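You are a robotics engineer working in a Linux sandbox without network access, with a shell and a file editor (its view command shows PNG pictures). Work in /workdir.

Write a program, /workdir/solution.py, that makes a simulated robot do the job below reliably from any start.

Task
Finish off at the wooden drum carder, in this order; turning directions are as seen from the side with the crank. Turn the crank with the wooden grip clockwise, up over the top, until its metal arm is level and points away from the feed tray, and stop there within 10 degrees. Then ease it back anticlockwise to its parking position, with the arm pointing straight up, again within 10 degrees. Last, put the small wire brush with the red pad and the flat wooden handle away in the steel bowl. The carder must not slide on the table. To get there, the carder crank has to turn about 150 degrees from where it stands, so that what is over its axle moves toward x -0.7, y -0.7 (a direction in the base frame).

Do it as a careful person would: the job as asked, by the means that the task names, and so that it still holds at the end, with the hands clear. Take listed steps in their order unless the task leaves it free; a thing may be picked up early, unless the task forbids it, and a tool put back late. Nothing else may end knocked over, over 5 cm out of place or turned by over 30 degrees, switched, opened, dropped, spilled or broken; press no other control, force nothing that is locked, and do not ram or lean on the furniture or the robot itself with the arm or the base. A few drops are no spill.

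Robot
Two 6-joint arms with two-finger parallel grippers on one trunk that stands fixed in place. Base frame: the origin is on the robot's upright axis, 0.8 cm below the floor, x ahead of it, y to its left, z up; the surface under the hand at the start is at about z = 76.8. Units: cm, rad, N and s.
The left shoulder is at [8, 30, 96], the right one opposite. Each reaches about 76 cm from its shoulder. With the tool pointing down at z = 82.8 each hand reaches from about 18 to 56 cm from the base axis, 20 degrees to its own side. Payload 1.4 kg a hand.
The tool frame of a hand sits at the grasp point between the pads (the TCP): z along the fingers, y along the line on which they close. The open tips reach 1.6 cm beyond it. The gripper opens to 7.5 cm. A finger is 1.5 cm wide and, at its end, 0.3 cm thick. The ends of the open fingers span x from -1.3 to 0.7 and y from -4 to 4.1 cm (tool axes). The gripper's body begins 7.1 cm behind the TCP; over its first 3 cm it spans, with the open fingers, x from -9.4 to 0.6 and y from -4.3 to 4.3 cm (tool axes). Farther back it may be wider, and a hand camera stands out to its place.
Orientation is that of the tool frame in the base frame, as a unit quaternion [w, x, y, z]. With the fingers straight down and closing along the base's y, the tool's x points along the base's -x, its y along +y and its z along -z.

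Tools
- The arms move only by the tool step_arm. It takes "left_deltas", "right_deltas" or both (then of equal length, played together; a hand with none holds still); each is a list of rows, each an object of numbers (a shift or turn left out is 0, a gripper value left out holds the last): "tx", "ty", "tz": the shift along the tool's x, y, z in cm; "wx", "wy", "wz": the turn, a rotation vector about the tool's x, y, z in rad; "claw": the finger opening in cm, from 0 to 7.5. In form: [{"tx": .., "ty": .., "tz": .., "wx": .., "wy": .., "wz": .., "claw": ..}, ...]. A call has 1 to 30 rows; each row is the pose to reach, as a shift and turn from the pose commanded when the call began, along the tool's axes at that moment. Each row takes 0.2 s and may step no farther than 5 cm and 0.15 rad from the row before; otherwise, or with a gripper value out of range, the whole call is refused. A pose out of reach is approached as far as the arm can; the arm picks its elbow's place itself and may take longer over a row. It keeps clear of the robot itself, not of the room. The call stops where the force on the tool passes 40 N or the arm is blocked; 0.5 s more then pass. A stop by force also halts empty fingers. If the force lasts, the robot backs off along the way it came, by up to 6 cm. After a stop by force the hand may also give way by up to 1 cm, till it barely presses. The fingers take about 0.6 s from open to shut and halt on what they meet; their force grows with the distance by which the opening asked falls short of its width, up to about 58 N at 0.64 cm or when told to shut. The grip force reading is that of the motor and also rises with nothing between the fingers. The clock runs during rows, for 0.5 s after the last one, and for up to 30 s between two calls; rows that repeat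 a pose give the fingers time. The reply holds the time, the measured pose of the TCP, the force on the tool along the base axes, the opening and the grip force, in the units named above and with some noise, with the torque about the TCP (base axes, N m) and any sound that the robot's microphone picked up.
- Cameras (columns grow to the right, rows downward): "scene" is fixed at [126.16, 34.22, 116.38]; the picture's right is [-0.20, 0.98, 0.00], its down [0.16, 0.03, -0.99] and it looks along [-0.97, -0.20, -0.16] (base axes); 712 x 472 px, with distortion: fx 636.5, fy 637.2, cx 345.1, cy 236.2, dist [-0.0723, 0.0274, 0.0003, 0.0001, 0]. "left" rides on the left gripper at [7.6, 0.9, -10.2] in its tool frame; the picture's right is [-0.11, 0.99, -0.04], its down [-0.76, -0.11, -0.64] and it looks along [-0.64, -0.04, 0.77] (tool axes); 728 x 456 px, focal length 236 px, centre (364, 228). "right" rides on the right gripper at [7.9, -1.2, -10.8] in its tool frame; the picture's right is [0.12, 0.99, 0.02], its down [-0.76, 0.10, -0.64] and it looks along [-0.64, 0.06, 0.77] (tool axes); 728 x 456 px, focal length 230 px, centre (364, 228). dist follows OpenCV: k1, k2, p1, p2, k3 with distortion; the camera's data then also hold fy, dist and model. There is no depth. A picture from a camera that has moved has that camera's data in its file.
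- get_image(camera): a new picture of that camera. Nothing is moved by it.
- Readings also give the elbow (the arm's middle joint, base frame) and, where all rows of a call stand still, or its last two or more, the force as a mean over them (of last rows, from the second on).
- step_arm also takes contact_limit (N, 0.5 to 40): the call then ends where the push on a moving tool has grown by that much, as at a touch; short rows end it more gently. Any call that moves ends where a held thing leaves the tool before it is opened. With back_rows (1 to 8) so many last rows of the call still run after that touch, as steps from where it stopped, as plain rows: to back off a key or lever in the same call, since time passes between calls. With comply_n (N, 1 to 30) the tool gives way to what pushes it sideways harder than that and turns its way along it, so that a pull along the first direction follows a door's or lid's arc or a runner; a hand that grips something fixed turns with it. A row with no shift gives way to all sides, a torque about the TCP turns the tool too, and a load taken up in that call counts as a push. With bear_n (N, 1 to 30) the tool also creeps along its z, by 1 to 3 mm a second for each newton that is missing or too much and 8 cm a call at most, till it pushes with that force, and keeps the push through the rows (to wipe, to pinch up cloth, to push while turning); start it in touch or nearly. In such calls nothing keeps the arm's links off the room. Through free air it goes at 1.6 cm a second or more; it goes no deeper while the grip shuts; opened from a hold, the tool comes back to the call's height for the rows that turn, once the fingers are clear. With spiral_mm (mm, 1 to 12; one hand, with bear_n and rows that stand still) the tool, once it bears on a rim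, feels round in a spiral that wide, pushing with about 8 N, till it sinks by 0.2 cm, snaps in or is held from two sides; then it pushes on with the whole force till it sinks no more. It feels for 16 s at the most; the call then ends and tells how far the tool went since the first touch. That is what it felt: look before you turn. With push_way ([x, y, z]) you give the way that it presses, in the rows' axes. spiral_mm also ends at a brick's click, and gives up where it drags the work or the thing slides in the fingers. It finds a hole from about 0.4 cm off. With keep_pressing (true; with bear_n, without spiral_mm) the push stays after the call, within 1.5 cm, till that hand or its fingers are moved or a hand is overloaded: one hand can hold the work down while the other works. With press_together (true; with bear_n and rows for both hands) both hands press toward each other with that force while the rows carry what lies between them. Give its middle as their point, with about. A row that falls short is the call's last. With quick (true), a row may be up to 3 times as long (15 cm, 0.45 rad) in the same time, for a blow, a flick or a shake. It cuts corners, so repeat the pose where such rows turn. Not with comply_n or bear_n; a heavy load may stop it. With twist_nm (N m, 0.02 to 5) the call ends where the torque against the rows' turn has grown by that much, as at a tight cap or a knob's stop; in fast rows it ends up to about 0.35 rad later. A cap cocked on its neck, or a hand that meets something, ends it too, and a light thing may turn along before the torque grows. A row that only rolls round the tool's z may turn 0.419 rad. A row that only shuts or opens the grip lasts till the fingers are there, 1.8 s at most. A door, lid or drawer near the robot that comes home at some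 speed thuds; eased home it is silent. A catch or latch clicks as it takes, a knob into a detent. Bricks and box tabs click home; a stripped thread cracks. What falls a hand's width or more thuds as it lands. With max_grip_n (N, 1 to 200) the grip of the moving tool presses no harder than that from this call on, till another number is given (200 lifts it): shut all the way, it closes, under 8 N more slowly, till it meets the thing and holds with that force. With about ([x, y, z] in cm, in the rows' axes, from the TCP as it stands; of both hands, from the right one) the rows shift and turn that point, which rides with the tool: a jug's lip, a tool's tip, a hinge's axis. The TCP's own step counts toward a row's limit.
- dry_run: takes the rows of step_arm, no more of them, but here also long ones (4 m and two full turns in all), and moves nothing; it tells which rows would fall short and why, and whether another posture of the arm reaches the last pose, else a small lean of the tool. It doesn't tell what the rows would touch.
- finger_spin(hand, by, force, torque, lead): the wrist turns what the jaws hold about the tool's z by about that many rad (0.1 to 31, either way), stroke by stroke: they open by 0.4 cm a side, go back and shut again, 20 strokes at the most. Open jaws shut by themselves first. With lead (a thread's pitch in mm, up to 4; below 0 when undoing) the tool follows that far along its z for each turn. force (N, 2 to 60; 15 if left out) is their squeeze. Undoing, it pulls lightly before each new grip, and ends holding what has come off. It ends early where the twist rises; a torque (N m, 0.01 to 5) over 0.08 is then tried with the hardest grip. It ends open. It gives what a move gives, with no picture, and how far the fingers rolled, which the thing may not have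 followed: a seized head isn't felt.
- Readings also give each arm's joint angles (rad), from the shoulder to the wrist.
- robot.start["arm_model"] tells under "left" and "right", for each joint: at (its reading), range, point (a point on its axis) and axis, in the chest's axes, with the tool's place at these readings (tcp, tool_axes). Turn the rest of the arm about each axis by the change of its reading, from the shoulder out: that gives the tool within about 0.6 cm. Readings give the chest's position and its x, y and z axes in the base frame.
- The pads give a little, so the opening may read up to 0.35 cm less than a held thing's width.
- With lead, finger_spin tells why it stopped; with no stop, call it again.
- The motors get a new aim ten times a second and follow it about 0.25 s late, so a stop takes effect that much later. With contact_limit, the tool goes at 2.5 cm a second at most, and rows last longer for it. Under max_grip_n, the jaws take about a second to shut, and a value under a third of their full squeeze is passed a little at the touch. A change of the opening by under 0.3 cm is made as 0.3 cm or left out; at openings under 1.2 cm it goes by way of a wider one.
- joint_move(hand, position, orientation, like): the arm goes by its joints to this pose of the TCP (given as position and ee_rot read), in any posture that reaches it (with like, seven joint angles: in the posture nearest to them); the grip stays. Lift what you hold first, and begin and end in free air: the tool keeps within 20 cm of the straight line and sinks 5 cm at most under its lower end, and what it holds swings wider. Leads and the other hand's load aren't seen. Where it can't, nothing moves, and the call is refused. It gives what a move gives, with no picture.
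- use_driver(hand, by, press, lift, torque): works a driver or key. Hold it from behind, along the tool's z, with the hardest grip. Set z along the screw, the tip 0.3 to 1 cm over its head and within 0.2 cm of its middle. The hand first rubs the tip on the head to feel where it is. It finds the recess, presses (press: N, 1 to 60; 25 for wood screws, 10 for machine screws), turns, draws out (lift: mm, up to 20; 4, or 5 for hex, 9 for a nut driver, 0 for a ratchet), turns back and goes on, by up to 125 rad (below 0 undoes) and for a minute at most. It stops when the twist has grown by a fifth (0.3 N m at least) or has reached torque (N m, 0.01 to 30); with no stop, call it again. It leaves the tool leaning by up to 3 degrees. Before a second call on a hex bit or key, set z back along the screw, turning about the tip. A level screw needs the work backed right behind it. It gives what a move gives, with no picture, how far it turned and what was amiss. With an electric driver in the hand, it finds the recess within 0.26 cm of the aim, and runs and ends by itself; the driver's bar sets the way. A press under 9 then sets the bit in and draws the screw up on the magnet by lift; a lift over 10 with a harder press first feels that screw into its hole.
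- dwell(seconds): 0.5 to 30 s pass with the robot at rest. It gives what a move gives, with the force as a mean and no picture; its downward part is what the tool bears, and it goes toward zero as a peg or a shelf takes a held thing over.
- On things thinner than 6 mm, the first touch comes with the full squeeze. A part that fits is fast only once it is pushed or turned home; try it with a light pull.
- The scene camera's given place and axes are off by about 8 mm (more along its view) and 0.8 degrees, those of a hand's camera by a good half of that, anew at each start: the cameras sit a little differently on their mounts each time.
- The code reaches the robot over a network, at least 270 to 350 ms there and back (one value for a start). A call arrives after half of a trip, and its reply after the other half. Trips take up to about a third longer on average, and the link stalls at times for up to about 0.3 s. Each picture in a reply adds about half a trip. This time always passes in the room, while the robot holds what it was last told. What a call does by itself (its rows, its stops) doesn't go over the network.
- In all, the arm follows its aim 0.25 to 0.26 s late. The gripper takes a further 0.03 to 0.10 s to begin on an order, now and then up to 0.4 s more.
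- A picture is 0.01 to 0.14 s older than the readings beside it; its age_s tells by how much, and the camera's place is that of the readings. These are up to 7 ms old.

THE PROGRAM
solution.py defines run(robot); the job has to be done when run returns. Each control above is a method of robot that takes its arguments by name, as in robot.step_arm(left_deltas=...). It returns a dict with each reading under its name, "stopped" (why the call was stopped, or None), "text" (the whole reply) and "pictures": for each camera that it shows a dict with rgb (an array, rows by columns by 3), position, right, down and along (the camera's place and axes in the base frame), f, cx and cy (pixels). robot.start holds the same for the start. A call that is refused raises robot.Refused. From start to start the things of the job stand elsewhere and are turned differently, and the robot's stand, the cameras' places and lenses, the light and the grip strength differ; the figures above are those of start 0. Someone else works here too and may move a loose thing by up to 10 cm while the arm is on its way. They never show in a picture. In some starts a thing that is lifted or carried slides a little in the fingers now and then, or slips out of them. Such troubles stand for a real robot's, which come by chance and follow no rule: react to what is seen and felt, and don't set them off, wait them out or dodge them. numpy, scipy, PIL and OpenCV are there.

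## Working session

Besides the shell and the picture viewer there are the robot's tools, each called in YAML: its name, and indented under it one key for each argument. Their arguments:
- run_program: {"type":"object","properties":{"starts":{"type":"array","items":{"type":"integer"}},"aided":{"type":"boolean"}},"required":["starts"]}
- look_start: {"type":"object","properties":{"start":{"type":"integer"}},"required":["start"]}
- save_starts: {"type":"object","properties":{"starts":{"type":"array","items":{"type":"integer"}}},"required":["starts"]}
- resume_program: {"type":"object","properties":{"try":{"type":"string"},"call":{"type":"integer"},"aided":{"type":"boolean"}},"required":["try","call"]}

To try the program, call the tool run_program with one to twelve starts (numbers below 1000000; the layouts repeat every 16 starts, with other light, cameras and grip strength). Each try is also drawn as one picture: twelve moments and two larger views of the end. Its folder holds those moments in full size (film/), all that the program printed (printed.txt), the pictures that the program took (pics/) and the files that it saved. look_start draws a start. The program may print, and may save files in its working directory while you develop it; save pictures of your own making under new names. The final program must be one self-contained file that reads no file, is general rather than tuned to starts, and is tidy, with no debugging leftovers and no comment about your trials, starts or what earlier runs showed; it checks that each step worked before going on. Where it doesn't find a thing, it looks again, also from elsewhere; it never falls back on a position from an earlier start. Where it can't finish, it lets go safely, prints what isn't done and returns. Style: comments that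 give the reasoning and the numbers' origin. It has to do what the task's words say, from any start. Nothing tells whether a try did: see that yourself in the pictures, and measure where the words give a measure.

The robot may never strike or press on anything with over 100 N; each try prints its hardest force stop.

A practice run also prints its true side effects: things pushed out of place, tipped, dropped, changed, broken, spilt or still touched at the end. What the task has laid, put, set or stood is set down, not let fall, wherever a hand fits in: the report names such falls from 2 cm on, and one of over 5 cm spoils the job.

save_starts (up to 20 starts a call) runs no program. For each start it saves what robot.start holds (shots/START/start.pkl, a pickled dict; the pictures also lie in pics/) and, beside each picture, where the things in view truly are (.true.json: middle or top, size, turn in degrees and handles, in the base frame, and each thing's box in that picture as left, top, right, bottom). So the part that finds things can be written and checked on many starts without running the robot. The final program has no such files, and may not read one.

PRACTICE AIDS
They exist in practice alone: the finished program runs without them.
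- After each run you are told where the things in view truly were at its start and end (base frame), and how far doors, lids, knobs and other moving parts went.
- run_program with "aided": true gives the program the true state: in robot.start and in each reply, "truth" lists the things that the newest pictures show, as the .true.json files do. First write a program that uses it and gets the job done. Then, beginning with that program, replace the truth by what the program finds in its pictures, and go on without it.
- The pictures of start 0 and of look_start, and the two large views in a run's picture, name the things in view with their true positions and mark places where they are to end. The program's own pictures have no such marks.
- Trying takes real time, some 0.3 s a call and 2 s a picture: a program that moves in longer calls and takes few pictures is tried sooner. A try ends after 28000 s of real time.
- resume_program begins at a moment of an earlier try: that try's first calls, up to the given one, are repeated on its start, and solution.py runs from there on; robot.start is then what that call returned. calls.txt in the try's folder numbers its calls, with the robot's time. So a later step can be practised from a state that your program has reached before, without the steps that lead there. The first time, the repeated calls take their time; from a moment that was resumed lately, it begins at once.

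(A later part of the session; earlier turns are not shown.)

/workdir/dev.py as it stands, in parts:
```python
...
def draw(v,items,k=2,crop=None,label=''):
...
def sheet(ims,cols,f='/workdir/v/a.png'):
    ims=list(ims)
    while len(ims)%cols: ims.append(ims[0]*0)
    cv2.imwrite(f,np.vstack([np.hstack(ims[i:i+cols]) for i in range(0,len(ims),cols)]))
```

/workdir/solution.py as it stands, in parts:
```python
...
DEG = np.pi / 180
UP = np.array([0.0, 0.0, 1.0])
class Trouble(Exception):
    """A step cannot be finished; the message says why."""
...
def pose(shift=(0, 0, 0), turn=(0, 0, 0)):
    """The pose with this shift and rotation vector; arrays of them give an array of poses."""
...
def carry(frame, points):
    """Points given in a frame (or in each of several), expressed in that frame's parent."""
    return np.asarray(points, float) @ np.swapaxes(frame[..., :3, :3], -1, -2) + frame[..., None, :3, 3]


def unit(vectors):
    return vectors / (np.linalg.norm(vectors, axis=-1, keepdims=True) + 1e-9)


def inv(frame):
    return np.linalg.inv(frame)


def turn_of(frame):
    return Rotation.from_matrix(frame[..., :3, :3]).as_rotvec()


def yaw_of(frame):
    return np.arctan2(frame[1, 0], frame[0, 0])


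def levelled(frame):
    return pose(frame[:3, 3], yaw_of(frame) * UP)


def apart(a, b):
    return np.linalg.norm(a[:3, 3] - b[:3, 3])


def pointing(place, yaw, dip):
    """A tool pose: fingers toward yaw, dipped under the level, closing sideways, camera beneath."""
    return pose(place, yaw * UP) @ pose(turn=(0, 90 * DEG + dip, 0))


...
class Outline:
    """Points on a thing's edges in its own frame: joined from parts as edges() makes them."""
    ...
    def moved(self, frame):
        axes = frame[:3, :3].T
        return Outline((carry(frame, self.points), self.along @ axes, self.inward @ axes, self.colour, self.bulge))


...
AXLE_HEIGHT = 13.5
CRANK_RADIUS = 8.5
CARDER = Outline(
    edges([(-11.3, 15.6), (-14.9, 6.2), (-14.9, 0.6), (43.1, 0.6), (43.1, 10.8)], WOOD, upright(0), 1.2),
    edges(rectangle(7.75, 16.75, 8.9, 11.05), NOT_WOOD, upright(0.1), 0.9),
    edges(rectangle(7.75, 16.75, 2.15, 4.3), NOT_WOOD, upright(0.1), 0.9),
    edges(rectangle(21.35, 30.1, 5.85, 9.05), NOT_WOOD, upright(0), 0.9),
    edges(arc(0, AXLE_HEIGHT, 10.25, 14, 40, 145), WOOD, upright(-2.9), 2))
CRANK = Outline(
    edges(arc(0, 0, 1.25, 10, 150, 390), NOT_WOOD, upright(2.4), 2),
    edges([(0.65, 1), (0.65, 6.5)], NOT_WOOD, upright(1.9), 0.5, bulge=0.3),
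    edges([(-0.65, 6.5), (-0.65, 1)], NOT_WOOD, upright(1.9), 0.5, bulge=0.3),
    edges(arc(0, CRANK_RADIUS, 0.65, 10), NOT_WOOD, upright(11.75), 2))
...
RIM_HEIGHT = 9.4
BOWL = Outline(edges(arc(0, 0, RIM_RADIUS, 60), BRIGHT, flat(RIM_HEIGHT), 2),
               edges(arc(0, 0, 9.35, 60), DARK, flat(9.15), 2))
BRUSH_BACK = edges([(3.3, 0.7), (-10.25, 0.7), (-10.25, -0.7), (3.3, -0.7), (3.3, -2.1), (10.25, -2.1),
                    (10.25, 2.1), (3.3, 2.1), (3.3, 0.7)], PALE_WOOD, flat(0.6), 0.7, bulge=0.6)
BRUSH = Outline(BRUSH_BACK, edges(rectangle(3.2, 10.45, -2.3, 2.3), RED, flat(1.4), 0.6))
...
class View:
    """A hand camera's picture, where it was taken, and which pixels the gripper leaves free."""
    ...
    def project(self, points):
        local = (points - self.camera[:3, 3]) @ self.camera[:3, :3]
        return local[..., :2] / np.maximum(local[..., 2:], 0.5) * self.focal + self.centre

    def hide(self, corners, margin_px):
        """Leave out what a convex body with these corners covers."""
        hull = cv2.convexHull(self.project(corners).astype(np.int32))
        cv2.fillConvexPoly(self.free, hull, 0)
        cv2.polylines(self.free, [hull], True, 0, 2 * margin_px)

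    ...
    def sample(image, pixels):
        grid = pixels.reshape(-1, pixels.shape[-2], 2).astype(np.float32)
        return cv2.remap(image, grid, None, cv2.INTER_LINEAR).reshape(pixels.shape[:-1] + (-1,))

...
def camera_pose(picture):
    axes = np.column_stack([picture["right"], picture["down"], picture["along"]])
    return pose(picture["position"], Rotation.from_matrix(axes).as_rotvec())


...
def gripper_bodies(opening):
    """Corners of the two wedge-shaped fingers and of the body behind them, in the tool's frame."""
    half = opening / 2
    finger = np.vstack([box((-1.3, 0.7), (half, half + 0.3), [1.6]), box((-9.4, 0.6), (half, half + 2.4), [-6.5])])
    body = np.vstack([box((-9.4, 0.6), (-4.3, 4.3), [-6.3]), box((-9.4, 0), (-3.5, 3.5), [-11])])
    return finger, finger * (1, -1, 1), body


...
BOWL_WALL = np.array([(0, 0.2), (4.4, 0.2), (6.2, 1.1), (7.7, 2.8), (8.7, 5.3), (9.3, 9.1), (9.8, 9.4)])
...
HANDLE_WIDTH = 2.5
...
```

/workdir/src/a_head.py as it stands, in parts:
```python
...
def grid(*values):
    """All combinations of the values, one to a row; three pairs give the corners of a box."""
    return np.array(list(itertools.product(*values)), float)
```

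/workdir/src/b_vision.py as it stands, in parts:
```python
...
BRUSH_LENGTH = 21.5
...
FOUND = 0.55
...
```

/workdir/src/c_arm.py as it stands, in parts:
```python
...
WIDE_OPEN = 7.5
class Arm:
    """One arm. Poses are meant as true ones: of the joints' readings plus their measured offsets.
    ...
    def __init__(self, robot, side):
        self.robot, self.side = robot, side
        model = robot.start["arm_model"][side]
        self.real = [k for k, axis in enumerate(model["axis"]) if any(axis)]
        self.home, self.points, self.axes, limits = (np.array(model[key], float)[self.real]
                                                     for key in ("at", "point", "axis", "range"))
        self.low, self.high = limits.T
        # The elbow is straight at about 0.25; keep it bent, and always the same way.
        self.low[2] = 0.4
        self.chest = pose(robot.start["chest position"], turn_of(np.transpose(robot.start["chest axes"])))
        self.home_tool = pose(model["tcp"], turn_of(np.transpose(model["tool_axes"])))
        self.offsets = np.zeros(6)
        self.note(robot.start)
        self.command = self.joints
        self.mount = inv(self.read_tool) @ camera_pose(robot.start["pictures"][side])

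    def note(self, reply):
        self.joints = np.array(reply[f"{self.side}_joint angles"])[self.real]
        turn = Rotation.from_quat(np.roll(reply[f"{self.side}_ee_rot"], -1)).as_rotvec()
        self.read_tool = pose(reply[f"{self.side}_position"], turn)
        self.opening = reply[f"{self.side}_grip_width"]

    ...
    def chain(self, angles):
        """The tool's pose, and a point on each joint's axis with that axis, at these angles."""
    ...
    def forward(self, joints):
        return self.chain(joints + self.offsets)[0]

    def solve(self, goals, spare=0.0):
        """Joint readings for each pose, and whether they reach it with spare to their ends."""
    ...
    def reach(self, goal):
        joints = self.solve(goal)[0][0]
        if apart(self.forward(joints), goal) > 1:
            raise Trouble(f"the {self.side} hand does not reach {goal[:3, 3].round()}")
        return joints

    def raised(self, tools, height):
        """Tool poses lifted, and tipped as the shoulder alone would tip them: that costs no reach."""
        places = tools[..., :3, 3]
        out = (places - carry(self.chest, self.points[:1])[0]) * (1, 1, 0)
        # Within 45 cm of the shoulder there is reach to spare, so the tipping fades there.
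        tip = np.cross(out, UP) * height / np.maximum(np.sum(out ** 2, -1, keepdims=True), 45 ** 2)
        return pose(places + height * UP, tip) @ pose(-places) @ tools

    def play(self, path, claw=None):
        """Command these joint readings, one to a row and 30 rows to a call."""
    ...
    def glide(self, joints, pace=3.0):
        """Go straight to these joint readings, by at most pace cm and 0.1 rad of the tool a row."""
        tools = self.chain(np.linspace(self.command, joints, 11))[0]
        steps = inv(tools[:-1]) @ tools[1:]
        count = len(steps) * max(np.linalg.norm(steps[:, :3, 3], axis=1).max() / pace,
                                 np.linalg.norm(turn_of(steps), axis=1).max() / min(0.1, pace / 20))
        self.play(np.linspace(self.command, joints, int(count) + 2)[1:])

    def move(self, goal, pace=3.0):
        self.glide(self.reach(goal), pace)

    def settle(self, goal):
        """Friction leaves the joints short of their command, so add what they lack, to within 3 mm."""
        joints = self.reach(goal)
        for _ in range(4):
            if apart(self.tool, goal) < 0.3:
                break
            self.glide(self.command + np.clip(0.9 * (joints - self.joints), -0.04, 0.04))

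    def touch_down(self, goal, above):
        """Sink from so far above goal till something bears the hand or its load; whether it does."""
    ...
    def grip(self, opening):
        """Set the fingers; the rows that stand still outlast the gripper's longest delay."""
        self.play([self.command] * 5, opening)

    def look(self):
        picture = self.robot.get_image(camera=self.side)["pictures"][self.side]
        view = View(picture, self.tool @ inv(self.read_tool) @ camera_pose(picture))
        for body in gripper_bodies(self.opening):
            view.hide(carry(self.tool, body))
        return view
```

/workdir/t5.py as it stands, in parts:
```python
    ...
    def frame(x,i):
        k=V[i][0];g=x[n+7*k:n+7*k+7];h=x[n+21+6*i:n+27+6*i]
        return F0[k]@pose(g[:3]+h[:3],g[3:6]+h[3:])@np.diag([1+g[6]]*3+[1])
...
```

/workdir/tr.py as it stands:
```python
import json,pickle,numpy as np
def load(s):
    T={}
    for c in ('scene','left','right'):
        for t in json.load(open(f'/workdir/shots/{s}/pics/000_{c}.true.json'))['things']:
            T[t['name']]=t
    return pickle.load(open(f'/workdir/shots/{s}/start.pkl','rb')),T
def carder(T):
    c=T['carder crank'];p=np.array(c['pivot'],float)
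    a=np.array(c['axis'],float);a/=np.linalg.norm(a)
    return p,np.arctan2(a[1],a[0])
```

```bash
cd /workdir && python3 - <<'E'
s=open('src/c_arm.py').read()
s=s.replace("""        self.offsets = np.zeros(6)
""","""        self.offsets, self.camera_skew = np.zeros(6), np.eye(4)
""").replace("""        view = View(picture, self.tool @ inv(self.read_tool) @ camera_pose(picture))
""","""        view = View(picture, self.tool @ inv(self.read_tool) @ camera_pose(picture) @ self.camera_skew)
""")
open('src/c_arm.py','w').write(s)
E
cat > src/d_room.py <<'E'
# ---------------------------------------------------------------- keeping clear

# Balls (x, y, z, radius) that fill the brush: four in its head and a row along its handle.
BRUSH_BALLS = np.vstack([grid((5, 9.4), (-1.3, 1.3), [1.35], [1.35]), grid(range(-10, 4, 2), [0], [0.6], [1.2])])


def box_distance(points, low, high):
    beyond = np.maximum(np.subtract(low, points), points - high)
    return np.linalg.norm(np.maximum(beyond, 0), axis=-1) + np.minimum(beyond.max(-1), 0)


def bowl_distance(points, bowl):
    local = points - bowl[:3, 3]
    section = np.stack([np.linalg.norm(local[..., :2], axis=-1), local[..., 2]], -1)
    offsets, sides = section[..., None, :] - BOWL_WALL[:-1], np.diff(BOWL_WALL, axis=0)
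    share = np.clip(np.sum(offsets * sides, -1) / np.sum(sides ** 2, -1), 0, 1)
    return np.linalg.norm(offsets - share[..., None] * sides, axis=-1).min(-1)


class Bench:
    """Moves the arm among what stands about: table, carder, robot and, once it is found, the bowl."""

    def __init__(self, arm, carder):
        self.arm, self.carder, self.bowl = arm, carder, None
        # The tool's pose in the brush's frame while the brush is carried.
        self.grasp = None

    def gaps(self, joints, opening, grasp=None):
        """For each set of joint readings, how far each ball of the arm and its load is from all else."""
        half = opening / 2
        # Balls that fill gripper_bodies(), the wrist's motors behind them and the camera.
        finger = np.vstack([(-0.3, half + 0.2, 0.8, 0.8), grid((-3.5, -0.5), [half + 0.6], [-2.4], [1.2]),
                            grid((-8, -0.8), [half + 1], [-6.8], [1.6])])
        wrist = [(-4.4, 0, -10, 4.3), (-4.4, 0, -15, 4), (-9.5, 0, -16.6, 4.5), (*self.arm.mount[:3, 3], 2.5)]
        balls = np.vstack([finger, finger * (1, -1, 1, 1), wrist])
        if grasp is not None:
            balls = np.vstack([balls, np.c_[carry(inv(grasp), BRUSH_BALLS[:, :3]), BRUSH_BALLS[:, 3]]])
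        tools, points, _ = self.arm.chain(joints + self.arm.offsets)
        forearm = np.linspace(points[:, 3], points[:, 2], 5, axis=1)
        centres, radii = np.concatenate([carry(tools, balls[:, :3]), forearm], 1), np.r_[balls[:, 3], [4.5] * 5]
        local = carry(inv(self.carder), centres)
        distances = [np.where(radii < 1, np.inf, local[..., 2]),  # the table, which fingertips may touch
                     box_distance(local, (-15, -27, 0), (43, 0.5, 17)),  # the carder's frame
                     box_distance(local, (-11, -25, 0), (11, -2, 25)),  # its drum
                     box_distance(local, (-1.5, 0, 20.5), (1.5, 12, 23.5)),  # its grip, parked
                     box_distance(centres, (-10, -44, 78), (19, 44, 86))]  # the beam under the shoulders
        if self.bowl is not None:
            distances.append(bowl_distance(centres, self.bowl))
        return np.min(distances, 0) - radii

    def strain(self, tools, opening, rise=0):
        """A cost for being at each tool pose and rise above it; infinite where that is unsafe."""
        arm, cost = self.arm, np.zeros(len(tools))
        for height in {0, rise}:
            fit = np.isfinite(cost)
            if fit.any():
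                joints, reached = arm.solve(arm.raised(tools[fit], height), 0.04)
                gap = self.gaps(joints, opening).min(1)
                spare = np.minimum(joints - arm.low, arm.high - joints).min(1)
                # Places are known to about 1 cm: 2.5 cm of room and 0.25 rad to each joint's end are ample.
                tight = np.maximum(2.5 - gap, 0) ** 2 + (8 * np.maximum(0.25 - spare, 0)) ** 2
                cost[fit] += np.where(reached & (gap > 0.8), tight, np.inf)
        return cost

    def travel(self, goal, pace=3.0):
        """Go to goal straight, or by a bend of a hand's width where that leaves more room."""
        arm = self.arm
        start, end = arm.command, arm.reach(goal)
        anchors = arm.forward(np.linspace(start, end, 3))[:, None]
        bends, reached = arm.solve(pose(grid((-6, 0, 6), (-6, 0, 6), (1, 8))) @ anchors)
        vias = np.vstack([(start + end) / 2, bends[reached]])
        paths = np.concatenate([np.linspace(start, vias, 20, axis=1), np.linspace(vias, end, 20, axis=1)], 1)
        gaps = self.gaps(paths.reshape(-1, 6), arm.opening, self.grasp).reshape(len(vias), 40, -1)
        # Each part is to keep 3 cm away, or at least as far as it is at the way's ends.
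        lack = np.max(np.minimum(3, np.minimum(gaps[:, :1], gaps[:, -1:])) - gaps, (1, 2)).clip(0)
        lengths = np.linalg.norm(np.diff(paths, axis=1), axis=2).sum(1)
        best = np.argmin(lack ** 2 + 2 * lengths)
        if lack[best] > 2.5:
            raise Trouble(f"there is no clear way to {goal[:3, 3].round()}")
        if best:
            arm.glide(vias[best], pace)
        arm.glide(end, pace)

    def look_at(self, spot):
        """A view with this spot in the free part of the picture, from as steep as the arm allows."""
        ways = grid((0, -25, 25, -50, 50), (85, 75, 65, 55, 45)) * DEG
        heading = yaw_of(self.carder) - 90 * DEG
        # From 30 cm the whole bowl fits between the fingertips and the picture's edge.
        tools = np.array([pointing(spot, heading + swing, dip) for swing, dip in ways]) @ pose((2, 0, -30))
        costs = self.strain(tools, WIDE_OPEN) + np.abs(ways[:, 0]) - 4 * ways[:, 1]
        if not np.isfinite(costs.min()):
            return None
        self.travel(tools[costs.argmin()])
        return self.arm.look()


E
cat > src/e_crank.py <<'E'
# ---------------------------------------------------------------- the carder and its crank

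# The crank's angle counts from upright toward the feed tray, which is anticlockwise as seen from
# the crank's side. Going down from the tray's side to LEVEL is thus clockwise, over the top.
LEVEL = -90 * DEG
PARKED = 0.0
# The task allows 10 degrees; 4 of them are kept for the error of the angle as it is seen.
ANGLE_TOLERANCE = 6 * DEG
# The wooden grip is thickest this far out from the side board, and is held there.
GRIP_OUT = 8.3
GRIP_WIDTH = 2.7
# From the robot's data; it only centres the first search.
ROUGH_TABLE_HEIGHT = 76.8


def facing(carder, place, dip, swing=0.0):
    """A tool pose at a place in the carder's frame, with the fingers toward its side board."""
    return carder @ pointing(place, swing - 90 * DEG, dip)


def outward(angle):
    """The direction of the crank's arm in the carder's frame."""
    return np.stack([np.sin(angle), 0 * angle, np.cos(angle)], -1)


def first_sight(arm):
    """Look for the carder from high over the table's near edge, anywhere ahead within reach."""
    for place, yaw, dip in (((34, 14, 108), -38, 45), ((36, 4, 106), -45, 42), ((36, 24, 108), -15, 42)):
        arm.move(pointing(place, yaw * DEG, dip * DEG))
        view = arm.look()
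        # The crank's top is to go toward (-0.7, -0.7), so the tray lies toward about 45 degrees.
        guesses = [pose((62, y, ROUGH_TABLE_HEIGHT), 45 * DEG * UP) for y in (-28, -2)]
        carder, share = max((view.find(CARDER, guess, 20, 30 * DEG, 4, 4 * DEG) for guess in guesses),
                            key=lambda fit: fit[1])
        if share > FOUND:
            return view, carder
    raise Trouble("the carder is not to be seen")


def calibrate(arm, sightings):
    """Fit the arm's errors so that all sightings show one level carder, and return its pose.

    A sighting is the joints' readings and the carder's pose in the camera's frame.
    """
    marks = CARDER.points[::8]
    joints, relatives = map(np.array, zip(*sightings))
    seen = unit(carry(relatives, marks))
    first = levelled(arm.forward(joints[-1]) @ arm.mount @ relatives[-1])
    # The readings' error of 2 to 6 degrees is laid mostly on the light wrist joints; the last
    # three figures are for the camera on its bracket. A mark's bearing is good to 1 degree.
    usual = np.array([0.6, 0.8, 1.2, 4, 1.5, 2, 0.5, 0.5, 0.5]) * DEG

    def misfit(values):
        cameras = arm.chain(joints + values[:6])[0] @ arm.mount @ pose(turn=values[6:9])
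        carder = first @ pose(values[9:12], values[12] * UP)
        return np.r_[np.ravel(unit(carry(inv(cameras) @ carder, marks)) - seen) / DEG, values[:9] / usual]

    values = least_squares(misfit, np.zeros(13)).x
    arm.offsets, arm.camera_skew = values[:6], pose(turn=values[6:9])
    return first @ pose(values[9:12], values[12] * UP)


def find_carder(arm):
    """The carder's pose, from three sightings in unlike postures that also calibrate the arm."""
    view, carder = first_sight(arm)
    sightings = [(arm.joints, inv(view.camera) @ carder)]
    carder = calibrate(arm, sightings)
    # All these places are a good 10 cm beyond the grip's end and well above the bowl.
    for place, dip, swing in (((-6, 26, 30), 45, 15), ((10, 25, 27), 30, -10),
                              ((2, 30, 30), 38, 5), ((-2, 24, 27), 32, 10)):
        arm.move(facing(carder, place, dip * DEG, swing * DEG))
        view = arm.look()
        seen, share = view.find(CARDER, carder, 4, 5 * DEG, 2, 3 * DEG)
        if share > FOUND:
            sightings.append((arm.joints, inv(view.camera) @ seen))
            carder = calibrate(arm, sightings)
        if len(sightings) == 3:
            return carder
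    raise Trouble("the carder is not where it first seemed to be")


class Crank:
    """The crank as last seen or felt. Its grip spins freely, so the hand keeps one attitude."""

    def __init__(self, arm, carder):
        self.arm, self.carder = arm, carder
        self.angle = None
        self.at_grip = False

    def see(self):
        """Take the carder's pose and the crank's angle from a new picture; whether it shows them."""
        view = self.arm.look()
        seen, share = view.find(CARDER, self.carder, 3, 4 * DEG, 1, 1.5 * DEG)
        angles = np.arange(-180, 180, 0.5) * DEG
        scores = view.match(CRANK, seen @ pose((0, 0, AXLE_HEIGHT), np.outer(angles, (0, 1, 0))), 2)
        # Wood grain and straps can match the hub or one edge, a third of the crank's outline.
        if share < FOUND or scores.max() < 0.33:
            return False
        # Levelling about the middle of the grip's circle keeps that where the camera has it.
        middle = np.array([0, GRIP_OUT, AXLE_HEIGHT])
        self.carder, self.angle = levelled(seen @ pose(middle)) @ pose(-middle), angles[scores.argmax()]
        return True

    def find(self):
        """As see, for a free hand: it also tries from above and from either side of the axle."""
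        if self.see():
            return
        for place, swing in (((0, 24, 28), 0), ((8, 24, 26), -10), ((-6, 24, 26), 15)):
            self.arm.move(facing(self.carder, place, 30 * DEG, swing * DEG))
            if self.see():
                return
        raise Trouble("the crank is not to be seen")

    def hold_pose(self, angle, dip):
        """Where the tool holds the grip: 0.5 cm toward the camera, as the pads widen the other way."""
        place = (0, GRIP_OUT, AXLE_HEIGHT) + CRANK_RADIUS * outward(angle)
        return facing(self.carder, place, dip) @ pose((0.5, 0, 0))

    def take(self):
        arm = self.arm
        self.find()
        # The steeper the hand, the higher its camera passes over the table; the wrist limits that.
        for dip in np.arange(30, 9, -4) * DEG:
            if arm.solve([self.hold_pose(a, dip) for a in np.linspace(self.angle, LEVEL, 7)], 0.25)[1].all():
                break
        arm.move(self.hold_pose(self.angle, dip) @ pose((0, 0, -9)))
        if not self.see():
            raise Trouble("the crank does not show in front of the hand")
        hold = self.hold_pose(self.angle, dip)
        self.at_grip = True
        arm.move(hold @ pose((0, 0, -6)), 1.5)
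        arm.move(hold, 1)
        arm.settle(hold)
        arm.grip(0)
        if not arm.holds(GRIP_WIDTH):
            raise Trouble("the fingers missed the crank's grip")
        self.see()

    def release(self):
        """Open and draw back till the fingertips are well off the grip's end."""
        if self.at_grip:
            self.arm.glide(self.arm.joints, 0.5)
            self.arm.grip(WIDE_OPEN)
            self.arm.move(self.arm.tool @ pose((0, 0, -9)), 1.5)
            self.at_grip = False

    @staticmethod
    def circle(track, expected):
        """Centre and radius through the hand's places, given their errors and those of what is expected."""
        def misfit(values):
            off = np.linalg.norm((track - values[:3])[:, ::2], axis=1) - values[3]
            return np.r_[off / 0.15, (values[:3] - expected) / 0.3, (values[3] - CRANK_RADIUS) / 0.15]

        values = least_squares(misfit, np.r_[expected, CRANK_RADIUS]).x
        return values[:3], values[3]

    def turn_to(self, goal):
        """Lead the held grip round its circle, pushing only along it so that the carder stays put."""
        arm, way = self.arm, np.sign(goal - self.angle)
        hand = inv(self.carder) @ arm.tool
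        track = [hand[:3, 3]]
        expected = track[0] - CRANK_RADIUS * outward(self.angle)
        centre, radius, lead = expected, CRANK_RADIUS, 0.5
        for _ in range(40):
            left = way * (goal - self.angle)
            if left < 1.5 * DEG:
                break
            # Strokes of half what is left ease in without overshooting; a row turns 3 degrees.
            sweep = min(25 * DEG, left / 2)
            angles = self.angle + way * np.linspace(0, sweep, int(sweep / (3 * DEG)) + 3)[1:]
            places = centre + radius * outward(angles) + lead * outward(angles + way * 90 * DEG)
            arm.play(arm.solve(self.carder @ pose(places, turn_of(hand)))[0])
            if not arm.holds(GRIP_WIDTH):
                raise Trouble("the crank's grip slipped from the fingers")
            track.append((inv(self.carder) @ arm.tool)[:3, 3])
            centre, radius = self.circle(np.array(track), expected)
            self.angle = np.arctan2(*(track[-1] - centre)[::2])
            # The soft arm only pushes as its command leads, by some 3 N a cm; 25 N would be forcing it.
            lead += 0.8 * radius * way * (angles[-1] - self.angle)
            if lead > 8:
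                raise Trouble("the crank does not give")
        # Take the push off and stand, so that this is a real stop.
        arm.glide(arm.joints, 0.5)
        arm.note(arm.robot.dwell(seconds=1.5))

    def set_to(self, goal, keep_hold):
        """Turn to goal and see that the crank stands there, with the hand off it unless keep_hold."""
        if not self.at_grip:
            self.take()
        self.turn_to(goal)
        if not (keep_hold and self.see()):
            self.release()
            self.find()
        if abs(self.angle - goal) > ANGLE_TOLERANCE:
            raise Trouble(f"the crank stands {abs(self.angle - goal) / DEG:.0f} degrees off")


E
cat > src/f_brush.py <<'E'
# ---------------------------------------------------------------- the brush and the bowl

# 1.5 cm to spare on either side of the handle, and still narrow enough to work beside the bowl.
HALF_OPEN = 5.5
# The brush is longer than the bowl is wide: it rests with its head's end on the far side of the
# bottom and its handle on the rim, and BOWL_WALL gives the slope between those two.
RESTING = pose((5, 0, 0.9), (0, 30 * DEG, 0)) @ pose((-BRUSH_LENGTH / 2, 0, 0))
# Lying on its 1.5 cm wires, the board slopes down to the handle's end.
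ON_WIRES = pose((0, 0, 1.15), (0, -6 * DEG, 0))


def grasps():
    """Ways to hold the handle by its edges, as tool poses in the brush's frame, each with a cost.

    They lie just behind the head, near the centre of weight. Best is an upright hand with the
    camera over the handle, as that tips the camera away from the bowl's rim.
    """
    seats = ((0, -2.5), (0, -4), (np.pi, -0.5), (np.pi, -2.5))
    for (yaw, along), lean, cant in itertools.product(seats, (-16, -8, 0, 10, 20, 35), range(-24, 25, 8)):
        tips = pose((along, 0, 0.1), (cant * DEG, 0, 0)) @ pointing((0, 0, 0), yaw, (90 - lean) * DEG)
        # The middle of the fingers' ends lies at (-0.3, 0, 1.6) in the tool's frame.
        yield tips @ pose((0.3, 0, -1.6)), (cant / 12) ** 2 + (lean / 30) ** 2 + 3 * bool(yaw)


def resting_places(bowl):
    """Poses of the brush in the bowl, each with a cost for the cant it must roll out of when let go."""
    for yaw, cant in grid(range(0, 360, 15), range(-30, 31, 10)) * DEG:
        on_edge = pose((0, 0, 2 * abs(np.sin(cant))), (cant, 0, 0))
        yield pose(bowl[:3, 3], yaw * UP) @ RESTING @ on_edge, (cant / (15 * DEG)) ** 2


class Tidying:
    """Puts the brush in the bowl. Either may be moved meanwhile, and the brush may slip."""

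    def __init__(self, arm, carder):
        self.arm, self.bench = arm, Bench(arm, carder)
        # How the brush was last seen: its outline, how it lies in a level frame, and that frame.
        self.outline = self.lie = self.spot = None

    @property
    def brush(self):
        return self.spot @ self.lie

    def survey(self):
        """Find the bowl and the brush on the crank's side of the carder; whether it lies in the bowl."""
        bench = self.bench
        spots = list(carry(bench.carder, [(4, 26, 0), (18, 26, 0), (-10, 26, 0), (4, 16, 0), (4, 36, 0)]))
        if bench.bowl is not None:
            spots.insert(0, bench.bowl[:3, 3])
        for spot in spots:
            view = bench.look_at(spot + RIM_HEIGHT / 2 * UP)
            if view is None:
                continue
            area = pose(spot, turn_of(bench.carder))
            bowl, share = view.find(BOWL, area, 26, 0, 0.6, 1.5 * DEG)
            if share < FOUND:
                continue
            bench.bowl = levelled(bowl)
            for outline, lie in ((BRUSH, np.eye(4)), (BRUSH_BACK, ON_WIRES)):
                inside, share_inside = view.find(outline.moved(RESTING), bench.bowl, 3, np.pi, 1, 8 * DEG)
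                spot, share = view.find(outline.moved(lie), area, 24, np.pi, 0.6, 1.5 * DEG)
                if share_inside > max(share, FOUND):
                    return True
                if share > FOUND:
                    self.outline, self.lie, self.spot = outline, lie, levelled(spot)
                    return False
        raise Trouble(f"the {'bowl' if bench.bowl is None else 'brush'} is not to be seen")

    def plan_placing(self, grasp):
        """The cost and pose of the best resting place for this grasp; less turning is better."""
        places, costs = map(np.array, zip(*resting_places(self.bench.bowl)))
        costs += 0.4 * np.abs(turn_of(places @ inv(self.brush))[:, 2])
        costs += self.bench.strain(places @ grasp, HANDLE_WIDTH + 1, RIM_HEIGHT + 2)
        return costs.min(), places[costs.argmin()]

    def plan_picking(self):
        """The grasp that is best for taking the brush and for laying it down together."""
        holds, costs = map(np.array, zip(*grasps()))
        costs += self.bench.strain(self.brush @ holds, HALF_OPEN, 8)
        least, best = np.inf, None
        for k in np.argsort(costs):
            if costs[k] >= least:
                break
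            total = costs[k] + self.plan_placing(holds[k])[0]
            if total < least:
                least, best = total, holds[k]
        if best is None:
            raise Trouble("the hand has no room to take the brush and lay it in the bowl")
        return best

    def see_brush(self):
        """Look at the brush from close by; whether it still lies about where it was."""
        view, outline = self.arm.look(), self.outline.moved(self.lie)
        for spread, yaw_spread in ((3, 15 * DEG), (13, np.pi)):
            spot, share = view.find(outline, self.spot, spread, yaw_spread, 1, 2 * DEG)
            if share > FOUND:
                change = inv(self.spot) @ spot
                self.spot = levelled(spot)
                return np.linalg.norm(change[:2, 3]) < 2.5 and abs(yaw_of(change)) < 10 * DEG
        raise Trouble("the brush is no longer under the hand")

    def pick(self):
        arm, bench = self.arm, self.bench
        arm.grip(HALF_OPEN)
        for _ in range(4):
            grasp = self.plan_picking()
            for height, pace in ((9, 3), (3, 1.5)):
                bench.travel(arm.raised(self.brush @ grasp, height), pace)
                if not self.see_brush():
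                    break
            else:
                break
        else:
            raise Trouble("the brush does not stay in its place")
        # The handle is only 1.2 cm thick, less than the camera can be trusted for: feel for the table.
        if not arm.touch_down(self.brush @ grasp, 2):
            raise Trouble("the fingers did not meet the table")
        arm.grip(0)
        if not arm.holds(HANDLE_WIDTH):
            raise Trouble("the fingers missed the brush's handle")
        bench.grasp = inv(self.brush) @ arm.tool
        self.bring(arm.raised(arm.tool, 4))

    def bring(self, goal):
        """Carry the brush to this tool pose, see how it then sits in the fingers, and return the view."""
        arm, bench = self.arm, self.bench
        bench.travel(goal, 1.5)
        if not arm.holds(HANDLE_WIDTH):
            raise Trouble("the brush slipped from the fingers")
        view = arm.look()
        # The brush can only slide along the pads or swing about them, so it is fitted about that point.
        pinch = pose((bench.grasp[0, 3], 0, 0.6))
        seen, share = view.find(self.outline.moved(inv(pinch)), arm.tool @ inv(bench.grasp) @ pinch,
                                2, 3 * DEG, 0.3, 8 * DEG)
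        if share > FOUND:
            bench.grasp = pinch @ inv(seen) @ arm.tool
        view.hide(carry(arm.tool @ inv(bench.grasp), grid((-BRUSH_LENGTH / 2, 3), (-1, 1), (0, 1.2))))
        return view

    def vantage(self, view, over, tried):
        """A tool pose near the way to over from which the rim shows beside the fingers and the brush."""
        arm, bench = self.arm, self.bench
        tools = pose(grid(range(-18, 19, 3), range(-18, 19, 3), (0, 4))) @ over
        rims = carry(arm.tool @ inv(tools) @ bench.bowl, BOWL.points)
        in_view = view.sample(view.free, view.project(rims)).mean((1, 2))
        joints, reached = arm.solve(tools, 0.04)
        usable = reached & (bench.gaps(joints, arm.opening, bench.grasp).min(1) > 2)
        for tool in tried:
            usable &= apart(tools, tool) > 6
        if not usable.any():
            raise Trouble("there is no place to see the bowl from")
        # Another tenth of the rim is worth a detour of 5 cm.
        worth = in_view - (apart(tools, arm.tool) + apart(tools, over)) / 50
        return tools[np.argmax(np.where(usable, worth, -np.inf))]

    def aim(self):
        cost, place = self.plan_placing(self.bench.grasp)
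        if not np.isfinite(cost):
            raise Trouble("the hand has no room to lay the brush in the bowl")
        return inv(pose(self.bench.bowl[:3, 3])) @ place

    def place(self):
        arm, bench = self.arm, self.bench

        def goal():
            return pose(bench.bowl[:3, 3]) @ rest @ bench.grasp

        view, tried = self.bring(arm.raised(arm.tool, 4)), []
        for _ in range(4):
            rest = self.aim()
            view = self.bring(self.vantage(view, arm.raised(goal(), RIM_HEIGHT + 2), tried))
            bowl, share = view.find(BOWL, bench.bowl, 13, 0, 0.6, 1.5 * DEG)
            if share < FOUND:
                tried.append(arm.tool)
                continue
            bench.bowl = levelled(bowl)
            rest = self.aim()
            view = self.bring(arm.raised(goal(), RIM_HEIGHT + 2))
            bowl, share = view.find(BOWL, bench.bowl, 2, 0, 0.4, 1 * DEG)
            view = self.bring(arm.raised(goal(), 4))
            bowl, share = view.find(BOWL, bench.bowl, 2, 0, 0.4, 1 * DEG)
            if share > 0.4 and apart(bowl, bench.bowl) < 3:
                bench.bowl = levelled(bowl)
                break
            view = self.bring(arm.raised(goal(), RIM_HEIGHT + 2))
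        else:
            raise Trouble("the bowl is not to be seen from above")
        if not arm.touch_down(goal(), 2.5):
            raise Trouble("the brush did not meet the bowl")
        self.let_go()

    def let_go(self):
        """Open just enough to free the handle, which leaves room in the bowl, and rise clear."""
        self.bench.grasp = None
        self.arm.grip(max(self.arm.opening, HANDLE_WIDTH + 2))
        self.arm.move(self.arm.raised(self.arm.tool, 8), 1.5)
        self.arm.grip(WIDE_OPEN)

    def back_off(self):
        """Free the hand; a brush that is still held goes back down where it came from."""
        arm, bench = self.arm, self.bench
        if bench.grasp is not None and arm.holds(HANDLE_WIDTH):
            bench.travel(arm.raised(self.brush @ bench.grasp, 4), 1.5)
            arm.touch_down(self.brush @ bench.grasp, 3)
        if arm.opening < WIDE_OPEN - 1:
            self.let_go()

    def put_away(self):
        if not self.survey():
            self.pick()
            self.place()
            if not self.survey():
                raise Trouble("the brush lies beside the bowl")


E
cat > src/g_run.py <<'E'
# ---------------------------------------------------------------- the job

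def persist(robot, step, back_off, attempts):
    """Do a step; where it goes wrong, back off and begin it afresh from what is then to be seen."""
    for _ in range(attempts):
        try:
            return step()
        except (Trouble, robot.Refused) as trouble:
            reason = trouble
            print(f"Backing off: {reason}.")
            back_off()
    raise Trouble(reason)


def run(robot):
    to_do = ["turning the crank level", "parking the crank", "putting the brush in the bowl"]
    left, right = Arm(robot, "left"), Arm(robot, "right")
    try:
        # Both hands start low over the table. The right one goes up, back and out to its own side,
        # clear of the crank and of the left arm.
        right.move(pose((-10, 0, 9)) @ right.tool)
        right.move(pointing((26, -46, 102), -40 * DEG, 80 * DEG))
        left.move(pose((-4, 0, 10)) @ left.tool)
        carder = find_carder(left)
        crank, tidying = Crank(left, carder), Tidying(left, carder)
        persist(robot, lambda: crank.set_to(LEVEL, keep_hold=True), crank.release, 3)
        print(f"Done: {to_do.pop(0)}.")
        persist(robot, lambda: crank.set_to(PARKED, keep_hold=False), crank.release, 3)
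        print(f"Done: {to_do.pop(0)}.")
        persist(robot, tidying.put_away, tidying.back_off, 6)
        print(f"Done: {to_do.pop(0)}.")
    except (Trouble, robot.Refused) as trouble:
        print(f"Not done: {'; '.join(to_do)} ({trouble}).")
E
cat > harness.py <<'E'


import pickle,traceback,time
np.set_printoptions(suppress=True,precision=2,linewidth=220)
TRUTH={};LOG=[];VIEWS=[];NOW=[0,0,None]
def true_carder(T):
    c=T['carder crank'];yaw=np.arctan2(c['axis'][1],c['axis'][0])
    return pose(c['pivot'],(yaw+np.pi/2)*UP)@pose((0,-1.7,-13.5))
def fmt(x): return f"{x[:3,3].round(1)}{Rotation.from_matrix(x[:3,:3]).as_euler('ZYX',degrees=True).round(0)}"
def tru(n):
    t=TRUTH.get(n);return f"TRUE {t['centre']} {t.get('yaw')} {t.get('tilt')}" if t else ''
BR,BO='wire flick brush','steel mixing bowl'
_find=View.find
def find(v,o,g,*a):
    f,q=_find(v,o,g,*a);n=len(o.points)
    tag='carder' if o is CARDER else 'bowl' if o is BOWL else 'brush' if n==len(BRUSH.points) else 'back'
    who=traceback.extract_stack()[-2].name
    VIEWS.append((f'{tag} {who}',len(LOG)-1,v.camera,np.packbits(v.free>0),(f,q,g,a,o.__dict__),dict(TRUTH)))
    c=f
    if tag in('brush','back'):
        ref=(BRUSH if tag=='brush' else BRUSH_BACK).points
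        R=Rotation.align_vectors(o.points-o.points.mean(0),ref-ref.mean(0))[0]
        c=f@pose(o.points.mean(0),R.as_rotvec())@pose(-ref.mean(0))@pose((0,0,1.35))
    if tag=='bowl': c=f@pose((0,0,4.7))
    if tag=='carder' and TRUTH: c=inv(true_carder(TRUTH))@f
    vis=v.sample(v.free,v.project(carry(f,o.points))[None]).mean()
    print(f'c{NOW[1]} #{len(VIEWS)-1} {tag} {who} s{a[0]} q={q:.2f} vis={vis:.2f}',fmt(c),tru(BO) if tag=='bowl' else tru(BR) if tag!='carder' else '')
    return f,q
View.find=find
def after(cls,name,say):
    old=getattr(cls,name)
    def new(s,*a,**k):
        r=old(s,*a,**k);print(f'c{NOW[1]}',name,say(s,r,*a));return r
    setattr(cls,name,new)
def ca(): return round(-40-TRUTH['carder crank']['now'],1) if TRUTH else ''
_match=View.match
def match(v,o,f,s):
    r=_match(v,o,f,s)
    if o is CRANK:
        k=r.argmax();NOW[2]=f'{r[k]:.2f}/{np.roll(r,-k)[30:-30].max():.2f} at {k/2-180}'
    return r
View.match=match
after(Crank,'see',lambda s,r:f'{r} {NOW[2]} TRUE {ca()}')
after(Crank,'turn_to',lambda s,r,g:f'{s.angle/DEG:.1f} TRUE {ca()} open {s.arm.opening} offs {s.arm.offsets/DEG}')
after(Arm,'touch_down',lambda s,r,g,a:f'{r} {s.tool[:3,3]-g[:3,3]} {tru(BR)} {tru(BO)}')
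after(Arm,'grip',lambda s,r,o:f'{o} -> {s.opening} {tru(BR)}')
after(Tidying,'plan_picking',lambda s,r:fmt(r))
after(Tidying,'aim',lambda s,r:fmt(r)+' grasp '+fmt(s.bench.grasp))
class Rec:
    def __init__(s,r):
        s.r=r;s.start=r.start;s.Refused=r.Refused;s.calls=[];s.take(r.start);NOW[1]=0
    def take(s,r):
        t=r.get('truth');NOW[0]=r.get('time_s',NOW[0]);NOW[1]+=1
        if t:
            for x in (t['things'] if isinstance(t,dict) else t):
                o=TRUTH.get(x['name'])
                if o and 'centre' in x and x['name']!='carder crank' and np.linalg.norm(np.subtract(o['centre'],x['centre']))>.6 and (x['name']!=BR or r.get('left_grip_width',2)>3): print(f'c{NOW[1]} MOVED',x['name'],o['centre'],x['centre'])
                TRUTH[x['name']]=x
        s.calls.append({k:r.get(k) for k in('time_s','left_position','left_ft_force','left_grip_width','left_joint angles')})
        if r.get('pictures'): LOG.append(r['pictures'])
        if r.get('stopped'): print(f'c{NOW[1]} STOPPED',r['stopped'],tru(BR))
        for l in r['text'].split('\n'):
            if any(k in l for k in('reach','sound','heard','clear')): print(f'c{NOW[1]} TEXT',l[:200])
        return r
    def __getattr__(s,n): return lambda **k:s.take(getattr(s.r,n)(**k))
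_run=run
def run(robot):
    rec=Rec(robot)
    try: _run(rec)
    except Exception: print(traceback.format_exc())
    print('END',NOW[:2],tru(BR),tru(BO))
    pickle.dump((LOG,VIEWS),open('log.pkl','wb'));pickle.dump(rec.calls,open('calls.pkl','wb'))
    print('\n'*3000)
E
cat > rv.py <<'E'
from dev import *
def views(run):
    LOG,V=pickle.load(open(glob.glob(f'/workdir/runs/{run}')[0]+'/log.pkl','rb'));out=[]
    for tag,i,cam,free,(f,q,g,a,od),T in V:
        v=View(LOG[i]['left'],cam);v.free=np.unpackbits(free)[:456*728].reshape(456,728).astype(np.float32)
        o=Outline.__new__(Outline);o.__dict__.update(od)
        out.append(dict(tag=tag,v=v,f=f,q=q,g=g,a=a,o=o,T=T))
    return out
if __name__=='__main__':
    ims=[]
    for arg in sys.argv[1:]:
        run,ks=arg.split(':');V=views(run)
        for k in ks.split(','):
            d=V[int(k)]
            ims.append(draw(d['v'],[(d['o'],d['f'])],1,label=f"{run} {k} {d['tag']} {d['q']:.2f}"))
    sheet(ims,2)
E
echo 'cat src/*.py harness.py > solution.py' > mk.sh; sh mk.sh; python3 -c "import solution"; df -h /workdir | tail -1
```

```text
/dev/vda        252G  1.8G   80G   3% /
```

run_program:
  starts: [1,5,6]
  aided: true

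```text
start 1: the program ran to its end; ended at 155 s after 82 calls; force stops 0; side effects: none; picture: runs/006_start1/film.png
truly, at the start (base frame, cm): carder crank middle [57.6, -17.3, 91.0], turned to -100.0 degrees (shut 0.0, open 360.0); wire flick brush middle [34.2, -4.7, 77.5], turned -138.0 degrees; steel mixing bowl middle [52.2, 9.0, 80.9], turned -143.0 degrees; white packing brush middle [43.2, -42.9, 79.0], turned -43.0 degrees; carding drum middle [65.3, -29.3, 89.7], turned to -100.0 degrees (shut 0.0, open 360.0); doffer pin middle [33.0, -53.3, 77.1], turned -21.0 degrees; wooden crank grip middle [57.7, -9.6, 93.9], turned to -0.0 degrees (shut 0.0, open 360.0); idler pulley middle [67.3, -46.0, 89.7], turned to 95.9 degrees (shut 0.0, open 360.0); drum carder middle [76.3, -20.8, 88.0], turned -139.0 degrees; small carding roller middle [79.6, -22.2, 90.7], turned to 26.8 degrees (shut 0.0, open 360.0)
truly, at the end (base frame, cm): carder crank middle [55.9, -18.8, 92.3], turned to -37.8 degrees (shut 0.0, open 360.0); wire flick brush middle [55.7, 12.1, 84.0], turned -139.0 degrees; steel mixing bowl middle [52.2, 8.9, 80.9], turned -142.0 degrees; doffer pin middle [33.0, -53.3, 77.1], turned -21.0 degrees; white packing brush middle [43.2, -42.9, 79.0], turned -43.0 degrees; wooden crank grip middle [52.0, -14.7, 98.2], turned to -63.3 degrees (shut 0.0, open 360.0); flat screwdriver middle [6.1, -62.5, 77.6], turned -35.0 degrees; idler pulley middle [67.3, -46.0, 89.7], turned to 36.3 degrees (shut 0.0, open 360.0); carding drum middle [65.3, -29.3, 89.8], turned to -37.8 degrees (shut 0.0, open 360.0)
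truly, parts that move: carder crank turns from 0 (shut) to 360 (open) degrees: -100 at the start, -100 to 49.3 on the way, -37.8 at the end; carding drum turns from 0 (shut) to 360 (open) degrees: -100 at the start, -100 to 49.3 on the way, -37.8 at the end; wooden crank grip turns from 0 (shut) to 360 (open) degrees: -0 at the start, -149.5 to -0 on the way, -63.3 at the end; idler pulley turns from 0 (shut) to 360 (open) degrees: 95.9 at the start, -47.3 to 95.9 on the way, 36.3 at the end; small carding roller turns from 0 (shut) to 360 (open) degrees: 26.8 at the start, -13.2 to 26.8 on the way, 10.1 at the end

start 5: the program ran to its end; ended at 291 s after 155 calls; force stops 0; side effects: none; picture: runs/006_start5/film.png
truly, at the start (base frame, cm): carder crank middle [56.5, -21.4, 90.6], turned to -100.0 degrees (shut 0.0, open 360.0); wire flick brush middle [33.1, -9.3, 77.1], turned -137.0 degrees; steel mixing bowl middle [51.8, 5.2, 80.5], turned -154.0 degrees; wooden crank grip middle [56.9, -13.8, 93.5], turned to -0.0 degrees (shut 0.0, open 360.0); white packing brush middle [39.9, -47.7, 78.5], turned -49.0 degrees; carding drum middle [63.8, -33.6, 89.3], turned to -100.0 degrees (shut 0.0, open 360.0); idler pulley middle [65.2, -50.4, 89.3], turned to 95.9 degrees (shut 0.0, open 360.0); drum carder middle [75.1, -25.5, 87.5], turned -141.0 degrees; small carding roller middle [78.3, -27.0, 90.3], turned to 26.8 degrees (shut 0.0, open 360.0)
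truly, at the end (base frame, cm): carder crank middle [54.7, -22.9, 91.9], turned to -37.7 degrees (shut 0.0, open 360.0); wire flick brush middle [55.0, 8.4, 83.5], turned -135.0 degrees; steel mixing bowl middle [51.8, 5.2, 80.5], turned -153.0 degrees; doffer pin middle [27.7, -61.5, 76.6], turned -32.0 degrees; white packing brush middle [39.9, -47.7, 78.5], turned -49.0 degrees; flat screwdriver middle [9.9, -62.3, 77.3], turned -107.0 degrees; wooden crank grip middle [50.9, -18.6, 97.8], turned to -64.0 degrees (shut 0.0, open 360.0); carding drum middle [63.7, -33.6, 89.4], turned to -37.7 degrees (shut 0.0, open 360.0)
truly, parts that move: carder crank turns from 0 (shut) to 360 (open) degrees: -100 at the start, -100.1 to 50.2 on the way, -37.7 at the end; wooden crank grip turns from 0 (shut) to 360 (open) degrees: -0 at the start, -150.1 to -0 on the way, -64 at the end; carding drum turns from 0 (shut) to 360 (open) degrees: -100 at the start, -100.1 to 50.2 on the way, -37.7 at the end; idler pulley turns from 0 (shut) to 360 (open) degrees: 95.9 at the start, -48.1 to 96 on the way, 36.2 at the end; small carding roller turns from 0 (shut) to 360 (open) degrees: 26.8 at the start, -13.5 to 26.8 on the way, 10.1 at the end

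start 6: the program ran to its end; ended at 687 s after 412 calls; force stops 0; side effects: none; picture: runs/006_start6/film.png
truly, at the start (base frame, cm): carder crank middle [62.9, -10.4, 90.6], turned to -100.0 degrees (shut 0.0, open 360.0); wire flick brush middle [39.7, 0.9, 77.1], turned -133.0 degrees; steel mixing bowl middle [56.3, 17.3, 80.5], turned -150.0 degrees; white packing brush middle [47.2, -37.9, 78.6], turned -85.0 degrees; doffer pin middle [28.3, -43.4, 76.6], turned -73.0 degrees; carding drum middle [70.6, -22.4, 89.3], turned to -100.0 degrees (shut 0.0, open 360.0); idler pulley middle [72.5, -39.1, 89.3], turned to 95.9 degrees (shut 0.0, open 360.0); wooden crank grip middle [63.1, -2.8, 93.5], turned to -0.0 degrees (shut 0.0, open 360.0); flat screwdriver middle [11.7, -52.7, 77.3], turned -38.0 degrees
truly, at the end (base frame, cm): carder crank middle [61.1, -12.0, 91.9], turned to -36.4 degrees (shut 0.0, open 360.0); wire flick brush middle [38.4, -2.7, 77.1], turned -134.0 degrees; steel mixing bowl middle [56.3, 17.3, 80.5], turned -150.0 degrees; wooden crank grip middle [57.1, -7.9, 97.8], turned to -65.3 degrees (shut 0.0, open 360.0); doffer pin middle [28.3, -43.4, 76.6], turned -73.0 degrees; flat screwdriver middle [11.7, -52.7, 77.3], turned -38.0 degrees; white packing brush middle [47.2, -37.9, 78.6], turned -85.0 degrees; carding drum middle [70.6, -22.4, 89.4], turned to -36.4 degrees (shut 0.0, open 360.0); drum carder middle [81.7, -14.0, 87.6], turned -139.0 degrees; kitchen scale tare button middle [28.6, -83.2, 77.7], slid to -0.0 (shut 0.0, open 0.2)
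truly, parts that move: carder crank turns from 0 (shut) to 360 (open) degrees: -100 at the start, -100.1 to 49.3 on the way, -36.4 at the end; carding drum turns from 0 (shut) to 360 (open) degrees: -100 at the start, -100.1 to 49.3 on the way, -36.4 at the end; idler pulley turns from 0 (shut) to 360 (open) degrees: 95.9 at the start, -47.3 to 96 on the way, 35 at the end; wooden crank grip turns from 0 (shut) to 360 (open) degrees: -0 at the start, -149.5 to -0 on the way, -65.3 at the end; kitchen scale tare button slides from 0 (shut) to 2 (open) mm: -0 at the start, -0 to -0 on the way, -0 at the end; small carding roller turns from 0 (shut) to 360 (open) degrees: 26.8 at the start, -13.2 to 26.9 on the way, 9.8 at the end
```

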